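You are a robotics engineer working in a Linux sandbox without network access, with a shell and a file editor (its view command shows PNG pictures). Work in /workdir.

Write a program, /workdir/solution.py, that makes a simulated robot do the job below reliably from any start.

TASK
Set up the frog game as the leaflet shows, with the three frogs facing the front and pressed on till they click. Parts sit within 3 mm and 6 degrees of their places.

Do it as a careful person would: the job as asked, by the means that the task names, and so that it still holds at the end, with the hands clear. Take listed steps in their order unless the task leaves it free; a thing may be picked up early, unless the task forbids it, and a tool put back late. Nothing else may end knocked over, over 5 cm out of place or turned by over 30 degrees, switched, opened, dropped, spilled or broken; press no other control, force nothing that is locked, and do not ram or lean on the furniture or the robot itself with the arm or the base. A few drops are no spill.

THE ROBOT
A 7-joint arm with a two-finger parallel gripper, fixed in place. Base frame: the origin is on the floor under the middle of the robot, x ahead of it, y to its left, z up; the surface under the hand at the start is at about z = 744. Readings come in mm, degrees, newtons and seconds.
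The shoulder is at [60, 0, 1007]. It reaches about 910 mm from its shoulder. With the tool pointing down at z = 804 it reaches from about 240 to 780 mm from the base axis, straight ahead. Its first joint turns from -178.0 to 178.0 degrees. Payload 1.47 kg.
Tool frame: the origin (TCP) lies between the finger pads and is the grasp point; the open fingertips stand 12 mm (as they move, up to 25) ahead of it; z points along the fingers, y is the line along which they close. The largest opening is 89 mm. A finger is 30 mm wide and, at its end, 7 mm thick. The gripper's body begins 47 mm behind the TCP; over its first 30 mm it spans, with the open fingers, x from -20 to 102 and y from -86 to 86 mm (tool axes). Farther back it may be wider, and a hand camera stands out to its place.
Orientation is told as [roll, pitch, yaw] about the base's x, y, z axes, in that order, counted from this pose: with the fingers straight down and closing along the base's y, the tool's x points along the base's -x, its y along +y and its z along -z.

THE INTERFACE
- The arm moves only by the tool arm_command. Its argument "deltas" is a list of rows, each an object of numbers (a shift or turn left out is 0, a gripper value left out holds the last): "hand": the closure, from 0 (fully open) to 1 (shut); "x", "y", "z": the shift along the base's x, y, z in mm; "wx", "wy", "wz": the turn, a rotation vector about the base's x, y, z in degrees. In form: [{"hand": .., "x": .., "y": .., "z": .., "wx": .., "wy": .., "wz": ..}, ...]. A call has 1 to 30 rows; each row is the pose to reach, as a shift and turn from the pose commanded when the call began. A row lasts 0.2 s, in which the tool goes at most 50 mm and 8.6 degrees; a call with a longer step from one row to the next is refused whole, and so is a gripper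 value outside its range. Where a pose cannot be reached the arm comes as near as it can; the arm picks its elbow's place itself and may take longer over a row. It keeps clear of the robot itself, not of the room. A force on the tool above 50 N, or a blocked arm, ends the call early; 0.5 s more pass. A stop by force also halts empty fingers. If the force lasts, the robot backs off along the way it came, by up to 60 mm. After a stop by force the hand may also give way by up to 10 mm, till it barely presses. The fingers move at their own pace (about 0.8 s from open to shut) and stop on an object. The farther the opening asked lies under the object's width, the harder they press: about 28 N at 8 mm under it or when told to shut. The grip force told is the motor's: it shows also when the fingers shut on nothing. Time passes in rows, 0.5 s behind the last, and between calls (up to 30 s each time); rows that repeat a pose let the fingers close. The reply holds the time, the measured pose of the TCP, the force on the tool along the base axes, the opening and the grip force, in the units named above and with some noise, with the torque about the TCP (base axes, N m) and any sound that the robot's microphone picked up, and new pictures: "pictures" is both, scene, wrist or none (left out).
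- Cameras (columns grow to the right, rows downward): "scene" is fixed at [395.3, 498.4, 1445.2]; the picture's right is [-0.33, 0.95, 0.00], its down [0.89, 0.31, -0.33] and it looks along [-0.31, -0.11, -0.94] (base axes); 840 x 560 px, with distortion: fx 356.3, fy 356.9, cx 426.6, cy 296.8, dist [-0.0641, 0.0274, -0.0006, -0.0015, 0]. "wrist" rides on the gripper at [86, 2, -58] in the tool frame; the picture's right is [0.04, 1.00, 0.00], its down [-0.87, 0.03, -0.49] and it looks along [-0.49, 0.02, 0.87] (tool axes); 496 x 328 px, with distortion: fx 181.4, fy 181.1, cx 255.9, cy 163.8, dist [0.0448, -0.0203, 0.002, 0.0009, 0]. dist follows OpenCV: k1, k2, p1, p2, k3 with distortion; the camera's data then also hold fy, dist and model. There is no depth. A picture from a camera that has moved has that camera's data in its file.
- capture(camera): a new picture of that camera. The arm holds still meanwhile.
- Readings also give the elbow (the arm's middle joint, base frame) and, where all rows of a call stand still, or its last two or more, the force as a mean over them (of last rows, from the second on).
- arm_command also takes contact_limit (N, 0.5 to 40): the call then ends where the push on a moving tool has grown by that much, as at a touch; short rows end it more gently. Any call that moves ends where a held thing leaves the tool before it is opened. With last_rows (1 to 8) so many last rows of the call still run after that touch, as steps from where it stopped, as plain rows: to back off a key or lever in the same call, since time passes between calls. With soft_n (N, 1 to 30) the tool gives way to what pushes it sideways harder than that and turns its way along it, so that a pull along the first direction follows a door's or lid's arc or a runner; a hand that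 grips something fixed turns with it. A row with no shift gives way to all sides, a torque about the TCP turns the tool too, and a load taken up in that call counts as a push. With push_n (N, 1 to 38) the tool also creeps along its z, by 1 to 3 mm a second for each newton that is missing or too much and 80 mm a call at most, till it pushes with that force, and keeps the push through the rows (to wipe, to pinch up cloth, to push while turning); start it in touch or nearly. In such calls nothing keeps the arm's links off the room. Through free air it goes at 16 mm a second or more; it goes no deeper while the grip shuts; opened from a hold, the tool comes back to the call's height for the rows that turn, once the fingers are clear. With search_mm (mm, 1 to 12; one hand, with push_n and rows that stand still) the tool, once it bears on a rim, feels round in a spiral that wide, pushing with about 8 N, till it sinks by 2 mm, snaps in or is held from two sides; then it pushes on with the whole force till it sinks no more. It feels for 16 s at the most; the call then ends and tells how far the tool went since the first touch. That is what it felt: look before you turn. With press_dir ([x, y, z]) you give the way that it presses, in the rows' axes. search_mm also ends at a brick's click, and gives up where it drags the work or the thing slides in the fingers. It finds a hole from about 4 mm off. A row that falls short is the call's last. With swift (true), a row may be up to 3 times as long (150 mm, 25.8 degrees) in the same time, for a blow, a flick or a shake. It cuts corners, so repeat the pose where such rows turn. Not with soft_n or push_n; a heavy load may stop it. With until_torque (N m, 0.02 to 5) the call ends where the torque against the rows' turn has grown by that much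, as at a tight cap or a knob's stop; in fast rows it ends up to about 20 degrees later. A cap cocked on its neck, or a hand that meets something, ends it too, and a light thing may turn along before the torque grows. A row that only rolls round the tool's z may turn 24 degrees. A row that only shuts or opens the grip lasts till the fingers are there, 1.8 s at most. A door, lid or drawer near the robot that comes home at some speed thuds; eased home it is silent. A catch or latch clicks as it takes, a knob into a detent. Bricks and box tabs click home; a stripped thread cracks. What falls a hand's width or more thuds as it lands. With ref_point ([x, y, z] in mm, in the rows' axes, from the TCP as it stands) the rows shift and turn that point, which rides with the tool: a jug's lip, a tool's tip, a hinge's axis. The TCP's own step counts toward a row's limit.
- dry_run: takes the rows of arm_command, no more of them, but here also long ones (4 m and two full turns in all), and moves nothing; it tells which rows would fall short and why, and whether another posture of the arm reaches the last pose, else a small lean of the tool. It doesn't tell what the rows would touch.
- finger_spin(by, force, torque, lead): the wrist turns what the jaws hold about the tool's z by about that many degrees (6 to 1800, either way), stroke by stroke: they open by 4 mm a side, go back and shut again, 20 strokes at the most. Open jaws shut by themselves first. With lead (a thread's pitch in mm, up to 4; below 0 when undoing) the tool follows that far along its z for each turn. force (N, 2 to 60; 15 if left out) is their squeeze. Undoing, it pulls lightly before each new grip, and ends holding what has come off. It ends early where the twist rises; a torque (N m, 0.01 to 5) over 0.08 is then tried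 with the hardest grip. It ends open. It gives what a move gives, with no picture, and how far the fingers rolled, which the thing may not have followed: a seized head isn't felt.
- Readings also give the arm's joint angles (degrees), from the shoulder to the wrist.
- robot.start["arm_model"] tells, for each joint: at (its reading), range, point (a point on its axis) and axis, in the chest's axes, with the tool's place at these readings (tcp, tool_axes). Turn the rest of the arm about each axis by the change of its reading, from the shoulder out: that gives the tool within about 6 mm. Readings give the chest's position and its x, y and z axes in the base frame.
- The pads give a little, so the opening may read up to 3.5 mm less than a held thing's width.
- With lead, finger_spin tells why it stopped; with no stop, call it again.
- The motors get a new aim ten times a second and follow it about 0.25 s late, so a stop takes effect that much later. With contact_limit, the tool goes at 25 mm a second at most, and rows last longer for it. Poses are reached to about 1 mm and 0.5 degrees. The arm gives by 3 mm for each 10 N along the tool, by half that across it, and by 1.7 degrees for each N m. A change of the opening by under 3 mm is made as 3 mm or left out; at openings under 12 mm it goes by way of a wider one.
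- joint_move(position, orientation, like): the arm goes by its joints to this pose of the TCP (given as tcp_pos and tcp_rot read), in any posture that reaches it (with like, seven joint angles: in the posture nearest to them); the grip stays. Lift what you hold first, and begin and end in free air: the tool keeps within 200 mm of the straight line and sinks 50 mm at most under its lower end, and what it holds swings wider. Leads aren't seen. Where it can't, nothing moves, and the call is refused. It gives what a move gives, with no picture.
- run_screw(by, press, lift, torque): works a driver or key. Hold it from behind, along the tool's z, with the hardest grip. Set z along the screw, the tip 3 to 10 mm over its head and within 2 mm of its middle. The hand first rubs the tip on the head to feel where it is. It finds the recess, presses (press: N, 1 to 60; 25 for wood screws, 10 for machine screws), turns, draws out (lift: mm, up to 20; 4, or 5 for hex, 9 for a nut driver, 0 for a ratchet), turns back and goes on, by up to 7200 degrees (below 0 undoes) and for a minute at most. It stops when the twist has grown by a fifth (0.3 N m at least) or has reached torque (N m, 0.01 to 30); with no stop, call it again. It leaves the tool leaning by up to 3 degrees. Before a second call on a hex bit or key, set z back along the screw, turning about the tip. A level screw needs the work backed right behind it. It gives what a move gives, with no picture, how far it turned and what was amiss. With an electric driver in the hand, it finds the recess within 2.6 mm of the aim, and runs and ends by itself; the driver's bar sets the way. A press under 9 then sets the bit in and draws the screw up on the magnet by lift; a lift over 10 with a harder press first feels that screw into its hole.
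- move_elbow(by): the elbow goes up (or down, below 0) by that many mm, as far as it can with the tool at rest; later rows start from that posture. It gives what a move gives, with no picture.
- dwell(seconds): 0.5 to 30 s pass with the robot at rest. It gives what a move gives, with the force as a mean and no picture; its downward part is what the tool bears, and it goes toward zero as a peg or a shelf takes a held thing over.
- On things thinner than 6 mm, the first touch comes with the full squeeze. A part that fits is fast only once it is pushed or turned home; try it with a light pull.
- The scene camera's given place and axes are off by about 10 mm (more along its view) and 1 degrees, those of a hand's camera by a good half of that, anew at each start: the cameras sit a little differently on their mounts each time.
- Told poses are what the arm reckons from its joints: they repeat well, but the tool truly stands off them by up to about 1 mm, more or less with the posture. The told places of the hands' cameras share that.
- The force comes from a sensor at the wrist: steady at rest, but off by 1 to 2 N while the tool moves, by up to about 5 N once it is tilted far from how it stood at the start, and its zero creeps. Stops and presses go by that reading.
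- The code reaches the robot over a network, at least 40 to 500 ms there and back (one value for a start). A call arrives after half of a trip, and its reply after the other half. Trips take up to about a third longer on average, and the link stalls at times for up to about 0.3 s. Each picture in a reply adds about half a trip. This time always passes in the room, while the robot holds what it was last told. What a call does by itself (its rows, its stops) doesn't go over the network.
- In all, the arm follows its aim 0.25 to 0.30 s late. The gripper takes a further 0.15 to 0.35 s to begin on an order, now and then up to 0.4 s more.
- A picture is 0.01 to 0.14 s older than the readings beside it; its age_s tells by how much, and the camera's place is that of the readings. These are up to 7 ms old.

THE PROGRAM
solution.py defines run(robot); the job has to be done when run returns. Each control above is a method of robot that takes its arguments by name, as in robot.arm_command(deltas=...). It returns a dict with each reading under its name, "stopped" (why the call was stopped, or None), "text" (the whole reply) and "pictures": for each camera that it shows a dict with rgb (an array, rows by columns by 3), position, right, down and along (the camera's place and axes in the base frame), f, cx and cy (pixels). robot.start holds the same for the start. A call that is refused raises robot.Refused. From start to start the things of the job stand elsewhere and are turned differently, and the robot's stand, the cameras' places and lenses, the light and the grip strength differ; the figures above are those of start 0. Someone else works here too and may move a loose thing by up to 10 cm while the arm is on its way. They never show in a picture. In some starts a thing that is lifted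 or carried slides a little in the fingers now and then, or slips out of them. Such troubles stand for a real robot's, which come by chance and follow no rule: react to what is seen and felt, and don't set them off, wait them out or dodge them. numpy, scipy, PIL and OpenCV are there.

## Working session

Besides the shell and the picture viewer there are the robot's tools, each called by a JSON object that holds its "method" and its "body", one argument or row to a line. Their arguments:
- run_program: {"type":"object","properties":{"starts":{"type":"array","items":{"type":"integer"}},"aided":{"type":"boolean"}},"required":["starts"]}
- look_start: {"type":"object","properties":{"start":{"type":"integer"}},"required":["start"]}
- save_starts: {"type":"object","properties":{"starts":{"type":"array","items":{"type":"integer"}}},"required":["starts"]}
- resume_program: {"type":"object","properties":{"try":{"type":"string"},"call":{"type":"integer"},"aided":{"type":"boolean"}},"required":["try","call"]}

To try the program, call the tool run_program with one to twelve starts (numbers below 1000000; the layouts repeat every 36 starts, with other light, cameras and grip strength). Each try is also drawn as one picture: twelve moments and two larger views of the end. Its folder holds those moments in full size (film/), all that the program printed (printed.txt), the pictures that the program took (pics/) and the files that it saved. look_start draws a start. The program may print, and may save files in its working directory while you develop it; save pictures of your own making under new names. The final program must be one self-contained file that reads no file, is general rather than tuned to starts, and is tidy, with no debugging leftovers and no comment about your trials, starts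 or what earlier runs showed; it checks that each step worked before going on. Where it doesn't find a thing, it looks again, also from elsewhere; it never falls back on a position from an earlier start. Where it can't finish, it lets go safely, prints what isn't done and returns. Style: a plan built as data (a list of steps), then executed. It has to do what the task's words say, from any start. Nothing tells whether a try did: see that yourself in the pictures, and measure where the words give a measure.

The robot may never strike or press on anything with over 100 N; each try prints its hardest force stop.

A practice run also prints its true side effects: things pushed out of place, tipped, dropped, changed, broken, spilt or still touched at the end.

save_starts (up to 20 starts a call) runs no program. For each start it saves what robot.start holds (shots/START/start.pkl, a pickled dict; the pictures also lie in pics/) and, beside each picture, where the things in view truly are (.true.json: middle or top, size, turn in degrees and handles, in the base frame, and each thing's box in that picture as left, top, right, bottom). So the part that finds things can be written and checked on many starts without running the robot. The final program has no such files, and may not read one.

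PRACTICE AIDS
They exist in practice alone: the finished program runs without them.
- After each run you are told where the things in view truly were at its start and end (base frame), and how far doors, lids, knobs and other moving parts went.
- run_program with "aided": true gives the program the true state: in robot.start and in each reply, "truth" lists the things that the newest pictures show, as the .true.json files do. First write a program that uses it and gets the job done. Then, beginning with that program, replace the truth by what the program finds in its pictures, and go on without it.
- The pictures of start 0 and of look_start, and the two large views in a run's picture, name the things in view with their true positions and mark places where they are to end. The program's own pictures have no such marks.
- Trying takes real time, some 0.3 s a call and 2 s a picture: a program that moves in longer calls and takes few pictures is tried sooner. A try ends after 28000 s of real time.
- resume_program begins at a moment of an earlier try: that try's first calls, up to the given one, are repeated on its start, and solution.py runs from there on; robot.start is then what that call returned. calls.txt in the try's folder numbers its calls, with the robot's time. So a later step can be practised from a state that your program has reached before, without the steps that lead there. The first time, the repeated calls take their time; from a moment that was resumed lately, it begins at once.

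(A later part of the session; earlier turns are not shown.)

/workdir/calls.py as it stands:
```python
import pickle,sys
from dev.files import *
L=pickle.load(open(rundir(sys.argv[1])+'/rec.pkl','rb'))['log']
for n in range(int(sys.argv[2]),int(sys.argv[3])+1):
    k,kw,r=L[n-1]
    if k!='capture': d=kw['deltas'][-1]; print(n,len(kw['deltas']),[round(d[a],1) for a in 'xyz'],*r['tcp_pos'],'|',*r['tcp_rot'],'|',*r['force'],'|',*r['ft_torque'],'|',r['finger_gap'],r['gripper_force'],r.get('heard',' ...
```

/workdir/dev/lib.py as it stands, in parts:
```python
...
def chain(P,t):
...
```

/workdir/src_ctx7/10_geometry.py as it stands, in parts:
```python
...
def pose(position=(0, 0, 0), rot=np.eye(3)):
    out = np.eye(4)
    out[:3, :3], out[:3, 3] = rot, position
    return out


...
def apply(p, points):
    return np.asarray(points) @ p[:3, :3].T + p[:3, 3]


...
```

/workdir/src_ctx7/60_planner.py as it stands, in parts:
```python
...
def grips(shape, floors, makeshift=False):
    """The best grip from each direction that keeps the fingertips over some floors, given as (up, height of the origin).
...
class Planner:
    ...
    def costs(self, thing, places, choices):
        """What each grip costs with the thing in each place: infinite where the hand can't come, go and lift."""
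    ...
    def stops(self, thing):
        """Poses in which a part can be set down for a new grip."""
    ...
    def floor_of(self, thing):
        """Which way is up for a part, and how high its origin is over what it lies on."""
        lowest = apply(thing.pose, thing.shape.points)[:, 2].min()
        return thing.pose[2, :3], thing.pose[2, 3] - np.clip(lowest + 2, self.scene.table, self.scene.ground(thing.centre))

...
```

{"method": "run_program", "body": {
  "starts": [1030,1114,1117,1082,1080,1021,1056,1025,1072,1010,1051,1079],
  "aided": true
}}

```text
start 1030: the program ran to its end; ended at 1131 s after 451 calls; force stops 0; side effects: none; picture: runs/034_start1030/film.png
truly, at the start (base frame, mm): yellow back board middle [267.0, 514.0, 810.0], turned -147.0 degrees; blue side board middle [238.0, 562.0, 791.0], turned 33.0 degrees; blue side board middle [207.0, 609.0, 791.0], turned 33.0 degrees; red paddle wheel middle [787.0, 177.0, 755.0], turned 15.0 degrees; white arch middle [559.0, 8.0, 777.0], turned 143.0 degrees; white arch middle [587.0, 45.0, 777.0], turned 143.0 degrees; gold throwing ring middle [284.0, 211.0, 746.0], turned 64.0 degrees; gold throwing ring middle [453.0, -23.0, 746.0], turned -12.0 degrees; silver throwing ring middle [720.0, -34.0, 746.0], turned -11.0 degrees; silver throwing ring middle [392.0, 49.0, 746.0], turned -165.0 degrees; large gold frog middle [515.0, 143.0, 772.0], turned -11.0 degrees; small green frog middle [668.0, 263.0, 765.0], turned -87.0 degrees; small green frog middle [735.0, 96.0, 765.0], turned 11.0 degrees; frog game base middle [390.0, 312.0, 793.0], turned -49.0 degrees; arch holder middle [573.0, 26.0, 751.0], turned -37.0 degrees
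truly, at the end (base frame, mm): yellow back board middle [463.0, 376.0, 859.0], turned -49.0 degrees; blue side board middle [491.0, 212.0, 839.0], turned 41.0 degrees; blue side board middle [304.0, 425.0, 839.0], turned 41.0 degrees; red paddle wheel middle [360.0, 284.0, 835.0], turned 131.0 degrees; white arch middle [323.0, 350.0, 826.0], turned -49.0 degrees; white arch middle [418.0, 240.0, 826.0], turned 132.0 degrees; gold throwing ring middle [249.0, 332.0, 824.0], turned -89.0 degrees; gold throwing ring middle [250.0, 333.0, 814.0], turned 49.0 degrees; silver throwing ring middle [393.0, 168.0, 814.0], turned 26.0 degrees; silver throwing ring middle [392.0, 168.0, 824.0], turned -77.0 degrees; large gold frog middle [423.0, 340.0, 840.0], turned -49.0 degrees; small green frog middle [373.0, 403.0, 833.0], turned -49.0 degrees; small green frog middle [478.0, 283.0, 833.0], turned -49.0 degrees; frog game base middle [389.0, 311.0, 793.0], turned -49.0 degrees; slotted board holder middle [237.0, 561.0, 751.0], turned -57.0 degrees
The game is set up.

start 1114: the program ran to its end; ended at 3708 s after 1140 calls; force stops 0; side effects: none; picture: runs/034_start1114/film.png
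truly, at the start (base frame, mm): yellow back board middle [177.0, 587.0, 813.0], turned -152.0 degrees; blue side board middle [152.0, 639.0, 793.0], turned 28.0 degrees; blue side board middle [125.0, 690.0, 793.0], turned 28.0 degrees; red paddle wheel middle [654.0, 316.0, 757.0], turned 27.0 degrees; white arch middle [493.0, 117.0, 779.0], turned 153.0 degrees; white arch middle [515.0, 159.0, 779.0], turned 153.0 degrees; gold throwing ring middle [491.0, -14.0, 747.0], turned 6.0 degrees; gold throwing ring middle [303.0, 168.0, 747.0], turned -106.0 degrees; silver throwing ring middle [398.0, 104.0, 747.0], turned 133.0 degrees; silver throwing ring middle [215.0, 251.0, 747.0], turned 89.0 degrees; large gold frog middle [555.0, 273.0, 766.0], turned -42.0 degrees; small green frog middle [620.0, 183.0, 760.0], turned -133.0 degrees; small green frog middle [711.0, 211.0, 760.0], turned 87.0 degrees; arch holder middle [504.0, 138.0, 752.0], turned -27.0 degrees; frog game base middle [329.0, 383.0, 795.0], turned -33.0 degrees
truly, at the end (base frame, mm): yellow back board middle [384.0, 468.0, 863.0], turned 147.0 degrees; blue side board middle [458.0, 313.0, 843.0], turned 57.0 degrees; blue side board middle [213.0, 472.0, 843.0], turned 57.0 degrees; red paddle wheel middle [306.0, 349.0, 838.0], turned -33.0 degrees; white arch middle [253.0, 402.0, 829.0], turned -33.0 degrees; white arch middle [378.0, 321.0, 829.0], turned 147.0 degrees; gold throwing ring middle [185.0, 365.0, 817.0], turned 78.0 degrees; gold throwing ring middle [185.0, 365.0, 827.0], turned -21.0 degrees; silver throwing ring middle [372.0, 243.0, 817.0], turned 154.0 degrees; silver throwing ring middle [372.0, 243.0, 827.0], turned -138.0 degrees; large gold frog middle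 [354.0, 421.0, 844.0], turned -34.0 degrees; small green frog middle [562.0, 365.0, 753.0], turned 18.0 degrees; small green frog middle [288.0, 469.0, 837.0], turned -33.0 degrees; frog game base middle [329.0, 382.0, 795.0], turned -33.0 degrees; arch holder middle [504.0, 138.0, 752.0], turned -27.0 degrees
green frog on the right: it slipped out of the fingers
green frog on the right: the green frog does not come to sit in its place
green frog on the right: the green frog does not come to sit in its place
green frog on the right: the green frog does not come to sit in its place
green frog on the right: the green frog does not come to sit in its place
green frog on the right: the green frog does not come to sit in its place
green frog on the right: the green frog does not come to sit in its place
green frog on the right: the green frog does not come to sit in its place
paddle wheel in its cradle: it slipped out of the fingers
paddle wheel in its cradle: the fingers can't get at the paddle wheel
Not done: green frog on the right

start 1117: the program ran to its end; ended at 1350 s after 553 calls; force stops 0; side effects: none; picture: runs/034_start1117/film.png
truly, at the start (base frame, mm): yellow back board middle [139.0, 611.0, 814.0], turned -135.0 degrees; blue side board middle [102.0, 650.0, 796.0], turned 45.0 degrees; blue side board middle [64.0, 689.0, 796.0], turned 45.0 degrees; red paddle wheel middle [336.0, 192.0, 762.0], turned -175.0 degrees; white arch middle [498.0, 155.0, 783.0], turned 147.0 degrees; white arch middle [522.0, 192.0, 783.0], turned 147.0 degrees; gold throwing ring middle [250.0, 271.0, 754.0], turned -119.0 degrees; gold throwing ring middle [415.0, 148.0, 754.0], turned 166.0 degrees; silver throwing ring middle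 [643.0, 144.0, 754.0], turned 80.0 degrees; silver throwing ring middle [709.0, 244.0, 754.0], turned 88.0 degrees; large gold frog middle [578.0, 367.0, 778.0], turned 143.0 degrees; small green frog middle [557.0, 302.0, 771.0], turned 124.0 degrees; small green frog middle [604.0, 236.0, 765.0], turned -29.0 degrees; frog game base middle [314.0, 431.0, 798.0], turned -38.0 degrees; arch holder middle [510.0, 174.0, 758.0], turned -33.0 degrees; leaflet middle [506.0, 663.0, 886.0], turned -47.0 degrees
truly, at the end (base frame, mm): yellow back board middle [371.0, 504.0, 861.0], turned -38.0 degrees; blue side board middle [428.0, 355.0, 842.0], turned 53.0 degrees; blue side board middle [213.0, 520.0, 842.0], turned 52.0 degrees; red paddle wheel middle [290.0, 399.0, 838.0], turned -38.0 degrees; white arch middle [244.0, 453.0, 830.0], turned -38.0 degrees; white arch middle [354.0, 368.0, 830.0], turned 142.0 degrees; gold throwing ring middle [178.0, 422.0, 828.0], turned 113.0 degrees; gold throwing ring middle [178.0, 422.0, 819.0], turned -151.0 degrees; silver throwing ring middle [343.0, 297.0, 828.0], turned 124.0 degrees; silver throwing ring middle [343.0, 296.0, 819.0], turned 126.0 degrees; large gold frog middle [340.0, 463.0, 843.0], turned -38.0 degrees; small green frog middle [282.0, 512.0, 837.0], turned -38.0 degrees; small green frog middle [403.0, 420.0, 837.0], turned -38.0 degrees; frog game base middle [314.0, 429.0, 798.0], turned -38.0 degrees; arch holder middle [510.0, 174.0, 758.0], turned -33.0 degrees
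green frog on the right: it slipped out of the fingers
gold frog in the middle: it slipped out of the fingers
The game is set up.

start 1082: the program ran to its end; ended at 1072 s after 438 calls; force stops 0; side effects: none; picture: runs/034_start1082/film.png
truly, at the start (base frame, mm): yellow back board middle [130.0, 623.0, 799.0], turned -133.0 degrees; blue side board middle [92.0, 660.0, 781.0], turned 47.0 degrees; blue side board middle [52.0, 697.0, 781.0], turned 47.0 degrees; red paddle wheel middle [415.0, 489.0, 747.0], turned -13.0 degrees; white arch middle [397.0, 96.0, 768.0], turned 153.0 degrees; white arch middle [417.0, 136.0, 768.0], turned 153.0 degrees; gold throwing ring middle [459.0, 246.0, 738.0], turned -52.0 degrees; gold throwing ring middle [542.0, 168.0, 738.0], turned -89.0 degrees; silver throwing ring middle [455.0, 172.0, 738.0], turned -84.0 degrees; silver throwing ring middle [495.0, 52.0, 738.0], turned 24.0 degrees; large gold frog middle [492.0, 339.0, 763.0], turned -54.0 degrees; small green frog middle [643.0, 287.0, 756.0], turned -47.0 degrees; small green frog middle [603.0, -13.0, 750.0], turned 12.0 degrees; arch holder middle [407.0, 116.0, 743.0], turned -27.0 degrees; frog game base middle [275.0, 421.0, 783.0], turned -51.0 degrees
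truly, at the end (base frame, mm): yellow back board middle [349.0, 481.0, 846.0], turned -51.0 degrees; blue side board middle [370.0, 324.0, 827.0], turned 40.0 degrees; blue side board middle [198.0, 533.0, 827.0], turned 39.0 degrees; red paddle wheel middle [246.0, 397.0, 823.0], turned -51.0 degrees; white arch middle [213.0, 460.0, 815.0], turned -51.0 degrees; white arch middle [302.0, 353.0, 815.0], turned -50.0 degrees; gold throwing ring middle [142.0, 447.0, 813.0], turned -28.0 degrees; gold throwing ring middle [142.0, 447.0, 803.0], turned -29.0 degrees; silver throwing ring middle [275.0, 286.0, 813.0], turned -97.0 degrees; large gold frog middle [308.0, 448.0, 828.0], turned -51.0 degrees; small green frog middle [263.0, 510.0, 821.0], turned -51.0 degrees; small green frog middle [360.0, 392.0, 821.0], turned -51.0 degrees; frog game base middle [275.0, 421.0, 783.0], turned -51.0 degrees; arch holder middle [407.0, 116.0, 743.0], turned -27.0 degrees
The game is set up.

start 1080: the program ran to its end; ended at 1735 s after 614 calls; force stops 0; side effects: none; picture: runs/034_start1080/film.png
truly, at the start (base frame, mm): yellow back board middle [42.0, 652.0, 813.0], turned -144.0 degrees; blue side board middle [10.0, 698.0, 793.0], turned 36.0 degrees; blue side board middle [-24.0, 744.0, 793.0], turned 36.0 degrees; red paddle wheel middle [449.0, 122.0, 757.0], turned -60.0 degrees; white arch middle [383.0, 251.0, 780.0], turned 139.0 degrees; white arch middle [414.0, 286.0, 780.0], turned 139.0 degrees; gold throwing ring middle [276.0, 291.0, 748.0], turned -178.0 degrees; gold throwing ring middle [311.0, 192.0, 748.0], turned -132.0 degrees; silver throwing ring middle [489.0, 163.0, 748.0], turned -66.0 degrees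; silver throwing ring middle [630.0, 490.0, 748.0], turned -150.0 degrees; large gold frog middle [433.0, 384.0, 766.0], turned -85.0 degrees; small green frog middle [506.0, 306.0, 767.0], turned -90.0 degrees; small green frog middle [574.0, 206.0, 761.0], turned -142.0 degrees; arch holder middle [399.0, 269.0, 753.0], turned -41.0 degrees
truly, at the end (base frame, mm): yellow back board middle [302.0, 572.0, 862.0], turned -47.0 degrees; blue side board middle [140.0, 616.0, 842.0], turned 43.0 degrees; blue side board middle [335.0, 407.0, 842.0], turned 43.0 degrees; red paddle wheel middle [200.0, 476.0, 838.0], turned 133.0 degrees; white arch middle [161.0, 541.0, 829.0], turned -47.0 degrees; white arch middle [261.0, 433.0, 829.0], turned -47.0 degrees; gold throwing ring middle [87.0, 520.0, 827.0], turned -43.0 degrees; gold throwing ring middle [87.0, 520.0, 817.0], turned -92.0 degrees; silver throwing ring middle [237.0, 361.0, 817.0], turned -25.0 degrees; silver throwing ring middle [237.0, 361.0, 827.0], turned -95.0 degrees; large gold frog middle [262.0, 534.0, 843.0], turned -48.0 degrees; small green frog middle [210.0, 596.0, 836.0], turned -48.0 degrees; small green frog middle [320.0, 479.0, 836.0], turned -48.0 degrees; frog game base middle [229.0, 503.0, 796.0], turned -47.0 degrees; arch holder middle [399.0, 269.0, 753.0], turned -41.0 degrees; leaflet middle [439.0, 642.0, 870.0], turned -45.0 degrees
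green frog on the left: the hand was held up (stopped in row 1: the force on the tool changed by as much as was asked)
paddle wheel in its cradle: it slipped out of the fingers
lower gold ring on the left post: the fingers did not get hold of the gold ring
upper silver ring on the right post: it slipped out of the fingers
The game is set up.

start 1021: the program ran to its end; ended at 1366 s after 497 calls; force stops 0; side effects: none; picture: runs/034_start1021/film.png
truly, at the start (base frame, mm): yellow back board middle [217.0, 589.0, 818.0], turned -126.0 degrees; blue side board middle [173.0, 623.0, 799.0], turned 54.0 degrees; blue side board middle [128.0, 656.0, 799.0], turned 54.0 degrees; red paddle wheel middle [504.0, 113.0, 764.0], turned -60.0 degrees; white arch middle [583.0, 110.0, 786.0], turned 146.0 degrees; white arch middle [609.0, 148.0, 786.0], turned 146.0 degrees; gold throwing ring middle [642.0, 229.0, 755.0], turned -58.0 degrees; gold throwing ring middle [715.0, 81.0, 755.0], turned -41.0 degrees; silver throwing ring middle [304.0, 276.0, 755.0], turned -45.0 degrees; silver throwing ring middle [414.0, 162.0, 755.0], turned 12.0 degrees; large gold frog middle [584.0, 285.0, 771.0], turned 31.0 degrees; small green frog middle [636.0, 331.0, 773.0], turned -39.0 degrees; small green frog middle [749.0, 218.0, 767.0], turned 95.0 degrees; arch holder middle [596.0, 129.0, 760.0], turned -34.0 degrees
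truly, at the end (base frame, mm): yellow back board middle [474.0, 486.0, 866.0], turned -44.0 degrees; blue side board middle [516.0, 325.0, 847.0], turned 46.0 degrees; blue side board middle [312.0, 521.0, 847.0], turned 46.0 degrees; red paddle wheel middle [378.0, 387.0, 843.0], turned 136.0 degrees; white arch middle [337.0, 447.0, 834.0], turned -44.0 degrees; white arch middle [442.0, 347.0, 834.0], turned 136.0 degrees; gold throwing ring middle [265.0, 424.0, 832.0], turned -26.0 degrees; gold throwing ring middle [266.0, 424.0, 822.0], turned 22.0 degrees; silver throwing ring middle [422.0, 275.0, 832.0], turned 152.0 degrees; silver throwing ring middle [421.0, 274.0, 822.0], turned 105.0 degrees; large gold frog middle [437.0, 447.0, 848.0], turned -44.0 degrees; small green frog middle [383.0, 505.0, 841.0], turned -45.0 degrees; small green frog middle [497.0, 395.0, 841.0], turned -44.0 degrees; frog game base middle [406.0, 415.0, 801.0], turned -44.0 degrees
The game is set up.

start 1056: the program ran to its end; ended at 3671 s after 1066 calls; force stops 1, the hardest at 50 N; side effects: none; picture: runs/034_start1056/film.png
truly, at the start (base frame, mm): yellow back board middle [469.0, 140.0, 803.0], turned 164.0 degrees; blue side board middle [487.0, 194.0, 784.0], turned -16.0 degrees; blue side board middle [503.0, 249.0, 784.0], turned -16.0 degrees; red paddle wheel middle [393.0, -347.0, 748.0], turned 169.0 degrees; white arch middle [302.0, -504.0, 770.0], turned 73.0 degrees; white arch middle [347.0, -517.0, 770.0], turned 73.0 degrees; gold throwing ring middle [325.0, -633.0, 739.0], turned 177.0 degrees; gold throwing ring middle [278.0, -112.0, 739.0], turned 97.0 degrees; silver throwing ring middle [652.0,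 -124.0, 739.0], turned 134.0 degrees; silver throwing ring middle [602.0, -499.0, 739.0], turned 27.0 degrees; large gold frog middle [512.0, -446.0, 757.0], turned -149.0 degrees; small green frog middle [510.0, -538.0, 751.0], turned -7.0 degrees; small green frog middle [426.0, -502.0, 751.0], turned 16.0 degrees; frog game base middle [474.0, -147.0, 786.0], turned -112.0 degrees; slotted board holder middle [485.0, 195.0, 744.0], turned -106.0 degrees
truly, at the end (base frame, mm): yellow back board middle [469.0, 140.0, 803.0], turned 164.0 degrees; blue side board middle [487.0, 194.0, 784.0], turned -16.0 degrees; blue side board middle [502.0, 249.0, 784.0], turned -16.0 degrees; red paddle wheel middle [393.0, -347.0, 748.0], turned 169.0 degrees; white arch middle [302.0, -504.0, 770.0], turned 73.0 degrees; white arch middle [347.0, -517.0, 770.0], turned 73.0 degrees; gold throwing ring middle [325.0, -633.0, 739.0], turned 177.0 degrees; gold throwing ring middle [278.0, -112.0, 739.0], turned 97.0 degrees; silver throwing ring middle [652.0, -124.0, 739.0], turned 134.0 degrees; silver throwing ring middle [602.0, -499.0, 739.0], turned 27.0 degrees; large gold frog middle [516.0, -164.0, 834.0], turned -111.0 degrees; small green frog middle [400.0, 318.0, 745.0], turned 109.0 degrees; small green frog middle [551.0, -91.0, 827.0], turned -112.0 degrees; slotted board holder middle [485.0, 195.0, 744.0], turned -106.0 degrees
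green frog on the left: it slipped out of the fingers
green frog on the left: it slipped out of the fingers
green frog on the left: the green frog does not come to sit in its place
green frog on the left: the green frog does not come to sit in its place
green frog on the right: the green frog does not come to sit in its place
green frog on the right: the green frog does not come to sit in its place
green frog on the right: the green frog does not come to sit in its place
green frog on the right: the green frog does not come to sit in its place
green frog on the left: the green frog does not come to sit in its place
green frog on the left: the green frog does not come to sit in its place
green frog on the left: it slipped out of the fingers

start 1025: the program ran to its end; ended at 1849 s after 650 calls; force stops 0; side effects: none; picture: runs/034_start1025/film.png
truly, at the start (base frame, mm): yellow back board middle [184.0, 648.0, 809.0], turned -121.0 degrees; blue side board middle [136.0, 679.0, 789.0], turned 59.0 degrees; blue side board middle [87.0, 709.0, 789.0], turned 59.0 degrees; red paddle wheel middle [383.0, 590.0, 753.0], turned 38.0 degrees; white arch middle [459.0, 84.0, 776.0], turned -50.0 degrees; white arch middle [495.0, 114.0, 776.0], turned 130.0 degrees; gold throwing ring middle [626.0, 146.0, 744.0], turned 141.0 degrees; gold throwing ring middle [374.0, 106.0, 744.0], turned -72.0 degrees; silver throwing ring middle [512.0, 247.0, 744.0], turned 134.0 degrees; silver throwing ring middle [399.0, 153.0, 744.0], turned -142.0 degrees; large gold frog middle [576.0, 326.0, 770.0], turned -41.0 degrees; small green frog middle [564.0, 159.0, 756.0], turned -18.0 degrees; small green frog middle [733.0, 214.0, 756.0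], turned -101.0 degrees; frog game base middle [323.0, 400.0, 791.0], turned -10.0 degrees; leaflet middle [570.0, 607.0, 864.0], turned -49.0 degrees; arch holder middle [477.0, 99.0, 749.0], turned -50.0 degrees
truly, at the end (base frame, mm): yellow back board middle [340.0, 499.0, 858.0], turned 170.0 degrees; blue side board middle [183.0, 435.0, 838.0], turned 81.0 degrees; blue side board middle [467.0, 387.0, 838.0], turned 80.0 degrees; red paddle wheel middle [317.0, 360.0, 834.0], turned -10.0 degrees; white arch middle [246.0, 387.0, 825.0], turned -9.0 degrees; white arch middle [392.0, 363.0, 825.0], turned 170.0 degrees; gold throwing ring middle [199.0, 325.0, 813.0], turned -167.0 degrees; gold throwing ring middle [198.0, 327.0, 823.0], turned -46.0 degrees; silver throwing ring middle [416.0, 289.0, 813.0], turned 180.0 degrees; silver throwing ring middle [417.0, 290.0, 823.0], turned -61.0 degrees; large gold frog middle [331.0, 444.0, 839.0], turned -10.0 degrees; small green frog middle [251.0, 462.0, 832.0], turned -10.0 degrees; small green frog middle [411.0, 435.0, 832.0], turned -10.0 degrees; frog game base middle [323.0, 399.0, 791.0], turned -10.0 degrees; arch holder middle [477.0, 99.0, 749.0], turned -50.0 degrees
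green frog on the left: it slipped out of the fingers
green frog on the left: it slipped out of the fingers
paddle wheel in its cradle: the fingers can't get at the paddle wheel
paddle wheel in its cradle: the fingers can't get at the paddle wheel
paddle wheel in its cradle: the fingers can't get at the paddle wheel
paddle wheel in its cradle: the fingers can't get at the paddle wheel
paddle wheel in its cradle: the fingers can't get at the paddle wheel
paddle wheel in its cradle: the fingers can't get at the paddle wheel
The game is set up.

start 1072: the program ran to its end; ended at 1163 s after 483 calls; force stops 0; side effects: none; picture: runs/034_start1072/film.png
truly, at the start (base frame, mm): yellow back board middle [442.0, 552.0, 800.0], turned 157.0 degrees; blue side board middle [466.0, 603.0, 781.0], turned -23.0 degrees; blue side board middle [488.0, 656.0, 781.0], turned -23.0 degrees; red paddle wheel middle [511.0, 75.0, 745.0], turned 99.0 degrees; white arch middle [439.0, -80.0, 767.0], turned 109.0 degrees; white arch middle [484.0, -64.0, 767.0], turned 109.0 degrees; gold throwing ring middle [721.0, -66.0, 736.0], turned 88.0 degrees; gold throwing ring middle [373.0, 67.0, 736.0], turned 179.0 degrees; silver throwing ring middle [308.0, 292.0, 736.0], turned 58.0 degrees; silver throwing ring middle [584.0, -182.0, 736.0], turned 72.0 degrees; large gold frog middle [576.0, 94.0, 754.0], turned 76.0 degrees; small green frog middle [661.0, -6.0, 755.0], turned -127.0 degrees; small green frog middle [585.0, -32.0, 755.0], turned -36.0 degrees; arch holder middle [461.0, -72.0, 741.0], turned -71.0 degrees; frog game base middle [463.0, 296.0, 783.0], turned -85.0 degrees
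truly, at the end (base frame, mm): yellow back board middle [563.0, 305.0, 850.0], turned -85.0 degrees; blue side board middle [462.0, 441.0, 830.0], turned 5.0 degrees; blue side board middle [487.0, 153.0, 830.0], turned 5.0 degrees; red paddle wheel middle [423.0, 293.0, 825.0], turned -85.0 degrees; white arch middle [432.0, 367.0, 817.0], turned -85.0 degrees; white arch middle [445.0, 220.0, 817.0], turned -85.0 degrees; gold throwing ring middle [362.0, 398.0, 805.0], turned 144.0 degrees; gold throwing ring middle [361.0, 397.0, 815.0], turned -58.0 degrees; silver throwing ring middle [380.0, 177.0, 815.0], turned -86.0 degrees; silver throwing ring middle [381.0, 178.0, 805.0], turned 122.0 degrees; large gold frog middle [509.0, 300.0, 831.0], turned -85.0 degrees; small green frog middle [506.0, 381.0, 824.0], turned -85.0 degrees; small green frog middle [520.0, 220.0, 824.0], turned -85.0 degrees; frog game base middle [463.0, 296.0, 783.0], turned -85.0 degrees
green frog on the left: the green frog has moved
The game is set up.

start 1010: the program ran to its end; ended at 1179 s after 503 calls; force stops 0; side effects: none; picture: runs/034_start1010/film.png
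truly, at the start (base frame, mm): yellow back board middle [130.0, 623.0, 799.0], turned -133.0 degrees; blue side board middle [92.0, 660.0, 781.0], turned 47.0 degrees; blue side board middle [52.0, 697.0, 781.0], turned 47.0 degrees; red paddle wheel middle [415.0, 489.0, 747.0], turned -13.0 degrees; white arch middle [397.0, 96.0, 768.0], turned 153.0 degrees; white arch middle [417.0, 136.0, 768.0], turned 153.0 degrees; gold throwing ring middle [459.0, 246.0, 738.0], turned -52.0 degrees; gold throwing ring middle [542.0, 168.0, 738.0], turned -89.0 degrees; silver throwing ring middle [455.0, 172.0, 738.0], turned -84.0 degrees; silver throwing ring middle [495.0, 52.0, 738.0], turned 24.0 degrees; large gold frog middle [492.0, 339.0, 763.0], turned -54.0 degrees; small green frog middle [643.0, 287.0, 756.0], turned -47.0 degrees; small green frog middle [603.0, -13.0, 750.0], turned 12.0 degrees; frog game base middle [275.0, 421.0, 783.0], turned -51.0 degrees; arch holder middle [407.0, 116.0, 743.0], turned -27.0 degrees; leaflet middle [529.0, 608.0, 874.0], turned -45.0 degrees
truly, at the end (base frame, mm): yellow back board middle [349.0, 481.0, 846.0], turned -50.0 degrees; blue side board middle [370.0, 324.0, 827.0], turned 39.0 degrees; blue side board middle [197.0, 533.0, 827.0], turned 39.0 degrees; red paddle wheel middle [247.0, 397.0, 823.0], turned -51.0 degrees; white arch middle [213.0, 460.0, 815.0], turned -50.0 degrees; white arch middle [301.0, 353.0, 815.0], turned -51.0 degrees; gold throwing ring middle [142.0, 447.0, 813.0], turned -17.0 degrees; gold throwing ring middle [142.0, 447.0, 803.0], turned -18.0 degrees; silver throwing ring middle [274.0, 286.0, 813.0], turned -87.0 degrees; silver throwing ring middle [275.0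, 286.0, 803.0], turned 78.0 degrees; large gold frog middle [308.0, 449.0, 828.0], turned -50.0 degrees; small green frog middle [263.0, 510.0, 821.0], turned -51.0 degrees; small green frog middle [360.0, 392.0, 821.0], turned -50.0 degrees; frog game base middle [275.0, 421.0, 783.0], turned -51.0 degrees; arch holder middle [407.0, 116.0, 743.0], turned -27.0 degrees; leaflet middle [529.0, 608.0, 874.0], turned -45.0 degrees
green frog on the left: the green frog is not where it was
green frog on the right: it slipped out of the fingers
The game is set up.

start 1051: the program ran to its end; ended at 1330 s after 547 calls; force stops 0; side effects: none; picture: runs/034_start1051/film.png
truly, at the start (base frame, mm): yellow back board middle [118.0, 710.0, 804.0], turned -140.0 degrees; blue side board middle [82.0, 755.0, 784.0], turned 40.0 degrees; blue side board middle [45.0, 799.0, 784.0], turned 40.0 degrees; red paddle wheel middle [314.0, 267.0, 748.0], turned -143.0 degrees; white arch middle [401.0, 190.0, 771.0], turned 119.0 degrees; white arch middle [443.0, 213.0, 771.0], turned 119.0 degrees; gold throwing ring middle [132.0, 453.0, 739.0], turned 44.0 degrees; gold throwing ring middle [494.0, 61.0, 739.0], turned 154.0 degrees; silver throwing ring middle [649.0, 467.0, 739.0], turned 26.0 degrees; silver throwing ring middle [385.0, 322.0, 739.0], turned 110.0 degrees; large gold frog middle [504.0, 394.0, 756.0], turned -111.0 degrees; small green frog middle [598.0, 287.0, 751.0], turned 130.0 degrees; small green frog middle [694.0, 162.0, 751.0], turned 1.0 degrees; frog game base middle [285.0, 520.0, 787.0], turned -66.0 degrees; arch holder middle [422.0, 201.0, 744.0], turned -61.0 degrees
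truly, at the end (base frame, mm): yellow back board middle [378.0, 560.0, 854.0], turned -66.0 degrees; blue side board middle [238.0, 656.0, 834.0], turned 24.0 degrees; blue side board middle [354.0, 392.0, 834.0], turned 24.0 degrees; red paddle wheel middle [248.0, 504.0, 829.0], turned -66.0 degrees; white arch middle [233.0, 577.0, 821.0], turned -66.0 degrees; white arch middle [292.0, 442.0, 821.0], turned 114.0 degrees; gold throwing ring middle [156.0, 583.0, 819.0], turned -66.0 degrees; gold throwing ring middle [156.0, 584.0, 809.0], turned -134.0 degrees; silver throwing ring middle [245.0, 381.0, 819.0], turned -170.0 degrees; silver throwing ring middle [245.0, 381.0, 809.0], turned -134.0 degrees; large gold frog middle [327.0, 538.0, 835.0], turned -67.0 degrees; small green frog middle [364.0, 465.0, 828.0], turned -67.0 degrees; small green frog middle [299.0, 614.0, 828.0], turned -66.0 degrees; frog game base middle [285.0, 520.0, 787.0], turned -66.0 degrees; arch holder middle [422.0, 201.0, 744.0], turned -61.0 degrees
The game is set up.

start 1079: the program ran to its end; ended at 2385 s after 852 calls; force stops 0; side effects: none; picture: runs/034_start1079/film.png
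truly, at the start (base frame, mm): yellow back board middle [163.0, 629.0, 806.0], turned -143.0 degrees; blue side board middle [130.0, 676.0, 786.0], turned 37.0 degrees; blue side board middle [96.0, 722.0, 786.0], turned 37.0 degrees; red paddle wheel middle [719.0, 114.0, 751.0], turned 152.0 degrees; white arch middle [488.0, 84.0, 773.0], turned -30.0 degrees; white arch middle [512.0, 124.0, 773.0], turned 149.0 degrees; gold throwing ring middle [348.0, 170.0, 742.0], turned -143.0 degrees; gold throwing ring middle [582.0, 74.0, 742.0], turned 98.0 degrees; silver throwing ring middle [439.0, 208.0, 742.0], turned 82.0 degrees; silver throwing ring middle [747.0, 164.0, 742.0], turned -141.0 degrees; large gold frog middle [498.0, 294.0, 758.0], turned -38.0 degrees; small green frog middle [588.0, 195.0, 761.0], turned -75.0 degrees; small green frog middle [678.0, 281.0, 761.0], turned 8.0 degrees; arch holder middle [500.0, 104.0, 747.0], turned -31.0 degrees
truly, at the end (base frame, mm): yellow back board middle [374.0, 468.0, 855.0], turned -45.0 degrees; blue side board middle [211.0, 507.0, 835.0], turned 45.0 degrees; blue side board middle [413.0, 305.0, 835.0], turned 45.0 degrees; red paddle wheel middle [275.0, 370.0, 831.0], turned -45.0 degrees; white arch middle [234.0, 432.0, 822.0], turned 135.0 degrees; white arch middle [338.0, 328.0, 822.0], turned -45.0 degrees; gold throwing ring middle [162.0, 410.0, 820.0], turned -6.0 degrees; gold throwing ring middle [161.0, 409.0, 810.0], turned -154.0 degrees; silver throwing ring middle [316.0, 255.0, 820.0], turned 162.0 degrees; silver throwing ring middle [317.0, 255.0, 810.0], turned -103.0 degrees; large gold frog middle [335.0, 429.0, 836.0], turned -45.0 degrees; small green frog middle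 [282.0, 489.0, 829.0], turned -46.0 degrees; small green frog middle [395.0, 376.0, 829.0], turned -45.0 degrees; frog game base middle [304.0, 397.0, 789.0], turned -45.0 degrees; leaflet middle [483.0, 564.0, 860.0], turned -41.0 degrees
green frog on the right: it slipped out of the fingers
green frog on the right: the green frog does not come to sit in its place
green frog on the right: the green frog does not come to sit in its place
green frog on the right: the green frog does not come to sit in its place
gold frog in the middle: the gold frog has moved
gold frog in the middle: it slipped out of the fingers
upper silver ring on the right post: it slipped out of the fingers
The game is set up.
```

```bash
cd /workdir; for s in 1114 1056 1079; do echo "-- $s"; grep -E "TROUBLE|DRAG|pick cost|hunt green" runs/034_start$s/dev.txt | awk '/TROUBLE/{f=1} f' | head -17 | sed 's/  */ /g' | cut -c1-150; done
```

```text
-- 1114
[128] TROUBLE it slipped out of the fingers
[158] hunt green frog [553. 230. 759.] yaw-35 up[-0. -0.8 -0.6] 0.68 <err [-0.7 -0.2] top-0.9 y0.0 t128/136>
[162] hunt green frog [554. 229. 758.] yaw-36 up[-0. -0.7 -0.7] 0.67 <err [-1.1 -1.8] top-2.1 y0.0 t136/136>
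[166] pick cost 29.8 lean 1>1 axis y final True width 53.3 gap 67.3
[187] hunt green frog [554. 228. 759.] yaw-37 up[ 0. -0.8 -0.6] 0.38 <err [-0.9 -1.8] top-1.2 y0.0 t128/136>
[187] DRAG green frog [553. 228. 758.] yaw-36 up[-0. -0.7 -0.7] [ 77.3 -20.7 0. ] [ 0. 0. -1.]
[202] hunt green frog [552. 231. 759.] yaw-26 up[-0. -0.8 -0.6] 0.35 <err [-0.3 -2.7] top-1.1 y0.0 t128/136>
[202] DRAG green frog [552. 231. 759.] yaw-26 up[-0. -0.8 -0.6] [ 3.9 14.5 0. ] [ 0. 0. -1.]
[217] hunt green frog [553. 242. 758.] yaw-26 up[-0. -0.7 -0.7] 0.58 <err [-0.5 -2.8] top-2.4 y0.0 t136/136>
[217] DRAG green frog [553. 242. 758.] yaw-26 up[-0. -0.7 -0.7] [-10.4 38.6 0. ] [ 0. 0. -1.]
[232] hunt green frog [520. 282. 759.] yaw1 up[-0. -0.8 -0.6] 0.48 <err [ 0.7 -1.5] top-0.8 y0.0 t128/136>
[236] hunt green frog [520. 283. 759.] yaw4 up[-0. -0.8 -0.6] 0.41 <err [1.1 0.3] top-1.1 y0.0 t128/136>
[236] DRAG green frog [520. 283. 759.] yaw4 up[-0. -0.8 -0.6] [ 69.3 -40. 0. ] [ 0. 0. -1.]
[252] hunt green frog [520. 281. 758.] yaw4 up[-0. -0.7 -0.7] 0.71 <err [ 0.5 -3.5] top-1.8 y0.0 t136/136>
[252] TROUBLE the green frog does not come to sit in its place
[259] DRAG green frog [520. 282. 758.] yaw4 up[-0. -0.7 -0.7] [34.6 20. 0. ] [ 0. 0. -1.]
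[274] hunt green frog [533. 298. 759.] yaw6 up[ 0. -0.8 -0.6] 0.53 <err [ 0.2 -1.7] top-0.9 y0.0 t128/136>
-- 1056
[63] TROUBLE it slipped out of the fingers
[92] hunt green frog [350. 388. 751.] yaw-61 up[ 0. -0.8 -0.6] 0.63 <err [-1. -1.3] top-0.9 y0.0 t128/136>
[96] pick cost 18.0 lean 1>1 axis z final False width 48.1 gap 62.1
[112] pick cost 11.9 lean 61>31 axis y final False width 38.7 gap 52.7
[129] pick cost 2.6 lean 0>0 axis x final True width 34.1 gap 48.1
[137] TROUBLE it slipped out of the fingers
[166] hunt green frog [647. 382. 754.] yaw108 up[-0. -0.7 -0.7] 0.63 <err [ 4.2 -1.9] top1.9 y0.0 t136/136>
[171] hunt green frog [348. 389. 750.] yaw-54 up[-0. -0.8 -0.6] 0.63 <err [-1.5 -1.2] top-0.9 y0.0 t128/136>
[171] DRAG green frog [348. 389. 750.] yaw-54 up[-0. -0.8 -0.6] [15. 0. 0.] [ 0. 0. -1.]
[186] hunt green frog [350. 395. 751.] yaw-52 up[ 0. -0.8 -0.6] 0.57 <err [-2. -0.8] top-0.9 y0.0 t128/136>
[186] DRAG green frog [350. 395. 751.] yaw-52 up[ 0. -0.8 -0.6] [10.6 10.6 0. ] [ 0. 0. -1.]
[201] hunt green frog [357. 404. 751.] yaw-52 up[ 0. -0.8 -0.6] 0.62 <err [-2. -1.2] top-0.7 y0.0 t128/136>
[201] DRAG green frog [357. 404. 751.] yaw-52 up[ 0. -0.8 -0.6] [40. 0. 0.] [ 0. 0. -1.]
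[216] hunt green frog [367. 411. 751.] yaw-51 up[ 0. -0.8 -0.6] 0.61 <err [-1.9 -1.5] top-0.7 y0.0 t128/136>
[216] DRAG green frog [367. 411. 751.] yaw-51 up[ 0. -0.8 -0.6] [15. 0. 0.] [ 0. 0. -1.]
[231] hunt green frog [369. 415. 751.] yaw-51 up[-0. -0.8 -0.6] 0.61 <err [-1.4 -1.5] top-0.8 y0.0 t128/136>
[231] DRAG green frog [369. 415. 751.] yaw-51 up[-0. -0.8 -0.6] [ 3.9 14.5 0. ] [ 0. 0. -1.]
-- 1079
[85] TROUBLE it slipped out of the fingers
[116] hunt green frog [649. 323. 753.] yaw5 up[-0. -0.8 -0.6] 0.68 <err [-1.4 -1.1] top-1.4 y0.0 t128/136>
[120] hunt green frog [649. 323. 752.] yaw2 up[ 0. -0.7 -0.7] 0.79 <err [-1.1 -2.2] top-3.0 y0.0 t137/136>
[120] DRAG green frog [649. 323. 752.] yaw2 up[ 0. -0.7 -0.7] [-20.7 -77.3 0. ] [ 0. 0. -1.]
[135] DRAG green frog [645. 324. 752.] yaw2 up[ 0. -0.7 -0.7] [-28.3 -28.3 0. ] [ 0. 0. -1.]
[150] hunt green frog [631. 316. 752.] yaw2 up[ 0. -0.7 -0.7] 0.65 <err [-0.8 -2.3] top-3.0 y0.0 t136/136>
[150] DRAG green frog [631. 316. 752.] yaw2 up[ 0. -0.7 -0.7] [ -0. -40. 0.] [ 0. 0. -1.]
[165] DRAG green frog [631. 318. 752.] yaw2 up[ 0. -0.7 -0.7] [-40. -69.3 0. ] [ 0. 0. -1.]
[180] hunt green frog [628. 319. 752.] yaw-3 up[-0. -0.7 -0.7] 0.72 <err [-0.6 -2.6] top-2.9 y0.0 t136/136>
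[180] DRAG green frog [628. 319. 752.] yaw-3 up[-0. -0.7 -0.7] [ 40. -69.3 0. ] [ 0. 0. -1.]
[195] TROUBLE the green frog does not come to sit in its place
[202] DRAG green frog [626. 321. 752.] yaw-2 up[-0. -0.7 -0.7] [ 28.3 -28.3 0. ] [ 0. 0. -1.]
[217] hunt green frog [623. 328. 753.] yaw-4 up[-0. -0.8 -0.6] 0.67 <err [-1. -1.4] top-1.1 y0.0 t128/136>
[217] DRAG green frog [623. 328. 753.] yaw-4 up[-0. -0.8 -0.6] [-28.3 -28.3 0. ] [ 0. 0. -1.]
[232] hunt green frog [619. 330. 752.] yaw-6 up[-0. -0.7 -0.7] 0.72 <err [-1.2 -2.6] top-2.9 y0.0 t136/136>
[232] DRAG green frog [619. 330. 752.] yaw-6 up[-0. -0.7 -0.7] [-10.6 -10.6 0. ] [ 0. 0. -1.]
[247] DRAG green frog [618. 331. 752.] yaw-6 up[-0. -0.7 -0.7] [ 69.3 -40. 0. ] [ 0. 0. -1.]
```

```bash
cd /workdir && sed -n 1,100p src/20_shapes.py
```

```text
# ---------------------------------------------------------------- shapes, at nominal size; the front is -y

@dataclass
class Face:
    """Two opposite sides of a part that the fingers can close on."""
    axis: np.ndarray
    width: float
    patches: list  # sets of points, midway between the sides; the pads should cover some of each
    cost: float = 0


@dataclass(eq=False)
class Shape:
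    name: str
    colour: str
    centre: np.ndarray                         # of its mass
    pieces: list                               # convex point sets that make up the outline
    blocks: np.ndarray                         # (low, high) corners of the boxes that enclose it
    faces: list = field(default_factory=list)
    rests: tuple = ((0, 0, -1),)               # the directions that can point down when it lies still
    likenesses: tuple = (np.eye(3),)           # turns that leave it the same
    raised: float = 0                          # the height of its origin when it stands upright
    holder: str = ""                           # what it waits in
    berths: tuple = ()                         # the slots of that holder in which it can be set down
    brim: tuple = (0, 0, 0)                    # x, z and slope of its top edge, where it is taken when it lies flat
    slots: tuple = ()                          # where along y it takes other things
    saddle: float = 0                          # the height at which the fingertips bear when it is pressed on
    spins: bool = False                        # whether it turns freely about x in its place

    def __post_init__(self):
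        self.centre, self.blocks = np.array(self.centre, float), np.array(self.blocks, float)
        self.points, self.corners = np.vstack(self.pieces), np.vstack([box(*block) for block in self.blocks])
        self.radius = np.linalg.norm(self.points - self.centre, axis=1).max()

    def scaled(self, k):
        return replace(self, centre=self.centre * k, pieces=[p * k for p in self.pieces], blocks=self.blocks * k,
                       faces=[replace(face, width=face.width * k, patches=[p * k for p in face.patches]) for face in self.faces],
                       raised=self.raised * k, brim=np.multiply(self.brim, (k, k, 1)), slots=np.multiply(self.slots, k), saddle=self.saddle * k)

    def alike(self, where):
        return [where @ pose(rot=rot) for rot in self.likenesses]

    def resting(self):
        """Its poses at rest on the plane z = 0, with the centre over the origin."""
        for down in map(unit, self.rests):
            upright = down[2] < -0.999
            rot = np.eye(3) if upright else turn(unit(np.cross(Z, down)), np.degrees(np.arccos(-down[2])))
            yield pose(np.r_[-(rot @ self.centre)[:2], self.raised if upright else -(self.points @ rot[2]).min()], rot)


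def patch(xs, ys, zs):
    """A grid of points; each argument is one value or a (first, last, count) range."""
    return np.stack(np.meshgrid(*(np.linspace(*a) if np.ndim(a) else float(a) for a in (xs, ys, zs))), -1).reshape(-1, 3)


def plate(outline):
    """A piece of 8 mm board that stands in the x-z plane."""
    return np.array([(x, y, z) for x, z in outline for y in (-4, 4)], float)


def tabs(offset, width):
    return [Face(X, width, [patch(x, (-3.5, 3.5, 8), (-TAB, -2, 7))], 3) for x in (-offset, offset)]


def tab_blocks(offset, width):
    return [((x - width / 2, -4, -TAB), (x + width / 2, 4, 0)) for x in (-offset, offset)]


def frog(name, colour, k, width, depth):
    body = [ellipsoid((0, 2.6, 16), (17, 22.4, 14.4), -32.5), ellipsoid((0, -15.4, 23.9), (15.4, 15.4, 5.3), -7),
            ellipsoid((0, -7.8, 37.6), (15.9, 18.2, 5.7), -43.3)]
    for side in (-1, 1):
        body += [ellipsoid((15.9 * side, 10.8, 9.9), (8, 13.8, 8.9)),
                 ellipsoid((14 * side, -13.7, 11.4), (3, 4.6, 12.4), corners=60),
                 ellipsoid((9.9 * side, -4.2, 42), (4.9, 4.9, 4.9), corners=60)]
    x, y = width / 2, depth / 2
    flanks = Face(X, 48 * k, [patch(0, (-14, 16, 12), (1, 11, 5)), patch(0, (8 * k, 14 * k, 4), (12 + 7 * k, 12 + 13 * k, 4))])
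    jut = np.degrees((30.4 * k - y) / (9 + 25 * k))
    lip_and_heel = Face(turn(X, jut) @ Y, depth + 1, [p @ turn(X, -jut) + 7.5 * Z for p in (
        patch((-9, 9, 10), 0, (-3, 4, 5)), patch((-3, 3, 4), 0, (1.5 + 25 * k, 7.5 + 25 * k, 4)))], 3)
    crown_and_sole = Face(Z, 12 + 51 * k, [patch((-5, 5, 5), (-18 * k - 4, -18 * k + 10, 6), 6 + 25.5 * k)], 3)
    return Shape(name, colour, (0, 0, 3 + 18 * k), [box((-x, -y, 0), (x, y, 12))] + [p * k + 12 * Z for p in body],
                 [((-24 * k, -y, 0), (24 * k, y, 12 + 19 * k)), ((-17 * k, -31 * k, 12), (17 * k, 20 * k, 12 + 32 * k)),
                  ((-16 * k, -22 * k, 12), (16 * k, 8 * k, 12 + 51 * k))],
                 [flanks, lip_and_heel, crown_and_sole],
                 ((0, 0, -1), (1, 0, 0.02), (-1, 0, 0.02), (0, 1, 0.16), (0, -1, -0.1), (0, 0.8, 0.61), (0, 0.69, 0.72),
                  (0.97, -0.08, 0.22), (-0.97, -0.08, 0.22)), saddle=12 + 21 * k)


def arch():
    angles = np.radians(np.arange(0, 181, 15))
    bow = [plate([(r * np.cos(a), 14.4 + r * np.sin(a)) for r in (22, 34) for a in pair]) for pair in zip(angles, angles[1:])]
    legs = [box((x - 6, -4, 0), (x + 6, 4, 14.4)) for x in (-28, 28)]
    return Shape("arch", "pale", (0, 0, 24), legs + bow, [((-34, -4, -TAB), (34, 4, 48.4))],
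                 [Face(Y, 8, [patch((-13, 13, 8), 0, (28, 48, 8))]), Face(X, 68, [patch(0, (-3.5, 3.5, 8), (0, 20, 8))], 4)],
                 (*UPRIGHT_OR_FLAT, (0, 0.001, 1)), EITHER_WAY, TAB, "arch holder", (0, 1), (0, 48.4, 0))


def ring(name, colour):
    rims = [disc(0, 0, radius, z, 16) for radius in (7.6, 15.2) for z in (7.5, 9.7)]
```

```bash
cd /workdir && python3 crop.py "034/1079:116-150:green frog:(640,320)" "034/1114:158-187:green frog:(553,230)" 2>&1 | tail -2
```

```text
034/1079:116-150:green frog:(640,320) [645.0, 330.0, 748.0] 136 1.0
034/1114:158-187:green frog:(553,230) [557.0, 234.0, 753.0] 136 -35.0
```

View /workdir/v/a.png

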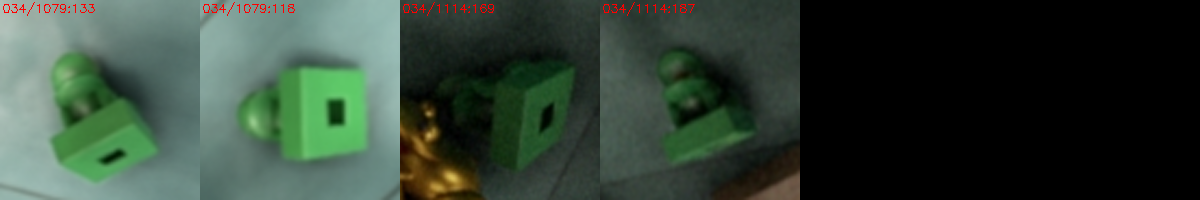

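```bash
cd /workdir && cat > dev/t_frog136.py <<'E'
from dev.lib import *
R=Rec(sys.argv[1]); P=R.P
for n in map(int,sys.argv[2:]):
    e=R.of('transfer',n)[0]; sc,_=R.at(e); t=sc.things[e['i']]; S=t.shape
    up,h=P.floor_of(t); print(n,up,h,'lowest %.1f'%(apply(t.pose,S.points)[:,2].min()-sc.table))
    for mk in (False,True):
        G=grips(S,[(up,h)],mk); C=P.costs(t,[t.pose],G)[0]; St=P.stops(t); CS=P.costs(t,St,G)
        print(' makeshift',mk,'stances',{tuple(s[2,:3].round(2).tolist()) for s in St})
        for ax in range(3):
            I=[i for i,g in enumerate(G) if np.abs(g.pose[:3,1]).argmax()==ax]
            print('   ','xyz'[ax],len(I),'feasible',np.isfinite(C[I]).sum(),sorted({(round(np.degrees(np.arctan2(G[i].pose[2,2],G[i].pose[1,2]))),round(G[i].pose[0,2],1)) for i in I if np.isfinite(C[i]) and ax==0}))
    print(chain(P,t))
E
python3 -m dev.t_frog136 034/1079 120 | sed 's/np.float64//g'; python3 calls.py 034/1114 167 183 | cut -c1-140; python3 calls.py 034/1056 99 107 | cut -c1-140; grep -E "^\[(9[6-9]|10[0-9]|11[0-2])\]" runs/034_start1056/dev.txt | cut -c1-150
```

```text
120 [ 0.01 -0.69 -0.73] 26.43389051523434 lowest -4.9
 makeshift False stances {(0.0, -0.8, -0.61), (0.0, -0.69, -0.72), (0.0, -0.99, -0.16), (0.0, 0.0, 1.0)}
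    x 36 feasible 14 [(30, (0.0)), (45, (0.0)), (60, (0.0)), (75, (0.0)), (90, (0.0)), (105, (0.0))]
    y 0 feasible 0 []
    z 0 feasible 0 []
 makeshift True stances {(0.0, -0.8, -0.61), (0.0, -0.69, -0.72), (0.0, -0.99, -0.16), (0.0, 0.0, 1.0)}
    x 88 feasible 40 [(30, (0.0)), (45, (0.0)), (60, (0.0)), (75, (0.0)), (90, (0.0)), (105, (0.0))]
    y 0 feasible 0 []
    z 0 feasible 0 []
 inf drag [-21. -77.] inf drag [ 20. -35.] inf drag [-20. -35.] inf drag [-20.  35.] inf drag [-10.  39.] (141s)
167 21 [2.3, -14.0, -7.4] 548.5 278.0 861.3 | -0.1 -1.5 145.4 | -0.3 -0.2 0.4 | 0.01 -0.02 -0.01 | 66.8 0.2 
168 3 [0.0, 0.0, -40.0] 548.0 278.3 821.3 | -0.1 -1.5 145.4 | -0.1 -0.1 0.2 | 0.01 0.02 -0.01 | 66.8 0.0 
170 2 [-0.9, 0.7, -45.0] 547.7 279.1 776.1 | -0.1 -1.5 145.4 | 0.0 0.0 0.3 | -0.01 0.03 0.0 | 66.8 0.1 
171 1 [0.0, 0.0, 0.0] 547.6 279.1 776.3 | -0.1 -1.5 145.4 | -0.6 0.0 0.9 | -0.05 0.09 -0.02 | 54.4 28.0 
172 2 [0.0, 0.0, 20.0] 546.9 278.8 796.4 | -0.1 -1.5 145.4 | -0.1 0.0 -2.5 | -0.01 0.01 -0.01 | 54.4 27.9 
173 14 [144.5, -193.6, 70.0] 691.9 84.8 866.0 | -0.1 -1.4 -169.9 | -0.1 0.2 -2.2 | -0.02 0.0 -0.01 | 54.4 28.0 
174 4 [-1.5, -0.2, -60.0] 690.4 85.8 806.0 | -0.1 -1.4 -169.8 | -0.2 0.1 -2.3 | -0.01 -0.03 -0.01 | 54.4 28.0 
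176 15 [0.0, 0.0, -34.0] 690.5 85.2 776.2 | -0.1 -1.4 -169.9 | -0.2 -0.1 -2.1 | 0.0 0.0 0.0 | 54.4 27.8 
177 1 [0.0, 0.0, 0.0] 690.6 85.3 776.3 | -0.1 -1.4 -169.8 | 0.0 0.1 0.4 | -0.02 0.03 0.0 | 57.2 0.2 
178 1 [0.0, 0.0, 0.0] 690.6 85.3 776.2 | -0.1 -1.4 -169.9 | 0.1 0.2 0.3 | -0.04 0.04 -0.01 | 67.1 0.2 
179 5 [1.1, 0.1, 45.0] 691.6 85.5 821.6 | -0.1 -1.4 -169.9 | -0.2 0.1 0.3 | -0.03 -0.01 -0.02 | 67.1 0.0 
180 8 [-23.4, -4.3, 46.6] 668.5 80.9 868.1 | -0.1 4.7 -172.4 | 0.0 0.0 0.5 | -0.01 0.04 -0.01 | 67.1 0.1 
182 17 [20.3, 16.6, 1.5] 688.7 97.2 869.3 | -0.1 -14.9 -82.5 | 0.0 0.0 0.3 | 0.0 0.03 -0.01 | 67.1 0.2 
100 2 [-0.8, 0.0, -45.0] 510.7 -529.3 761.4 | 1.1 0.1 83.2 | 0.0 0.5 0.0 | -0.07 -0.01 -0.01 | 61.9 0.1 
101 1 [0.0, 0.0, 0.0] 510.6 -529.3 761.7 | 1.1 0.1 83.2 | -0.4 0.3 0.4 | -0.02 0.02 0.0 | 47.3 27.7 
102 2 [0.0, 0.0, 20.0] 511.1 -529.3 781.3 | 1.1 0.1 83.2 | 0.2 0.3 -1.2 | -0.04 0.01 -0.01 | 47.3 27.8 
103 15 [79.5, 196.1, 69.8] 590.5 -333.4 851.6 | 1.2 0.2 150.1 | 0.1 0.3 -1.1 | -0.03 0.02 -0.01 | 47.3 27.8 
104 4 [-0.6, -1.0, -60.0] 590.5 -334.2 791.4 | 1.2 0.2 150.0 | 0.0 0.3 -0.9 | -0.03 0.0 0.0 | 47.3 28.2 
106 15 [0.0, 0.0, -34.0] 590.3 -334.5 761.9 | 1.2 0.2 150.0 | 0.1 0.4 0.3 | -0.04 0.03 0.0 | 47.3 27.5 
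107 1 [0.0, 0.0, 0.0] 590.3 -334.5 761.9 | 1.2 0.2 150.0 | 0.1 0.5 0.1 | -0.07 0.01 0.0 | 50.4 0.1 
[96]   refit/follow_up green frog [-0.  -0.5 -0.6  0.1  0.  -0. ] 0.81 <err [-0.3 -0.1] top-0.2 y0.0 t91/90>
[96]   pick cost 18.0 lean 1>1 axis z final False width 48.1 gap 62.1
[99]   refit/pick green frog [ 0.   0.  -0.1  0.3  0.  -0. ] 0.86 <err [-0.5 -0.1] top-0.2 y0.0 t91/90>
[102]   held gap 47.3
[105]   fit/check_hold 1 [ 0.4  0.   0.2 -0.   0.  -0. ] 0.87 <err [-1.  -0.1] top-0.4 y0.0 t91/90> 
[106]     3.5 row 15: touch    F [0.1, 0.4, 0.3]
[106]   let go: off [ 0.4  0.   0.2 -0.  -0.1 -0.2] F [0.1 0.4 0.3]
[112]   refit/follow_up green frog [ 0.   0.5  0.7  0.3  0.  -0. ] 0.79 <err [-0.  -0.2] top-0.4 y0.0 t91/90>
[112]   pick cost 11.9 lean 61>31 axis y final False width 38.7 gap 52.7
```

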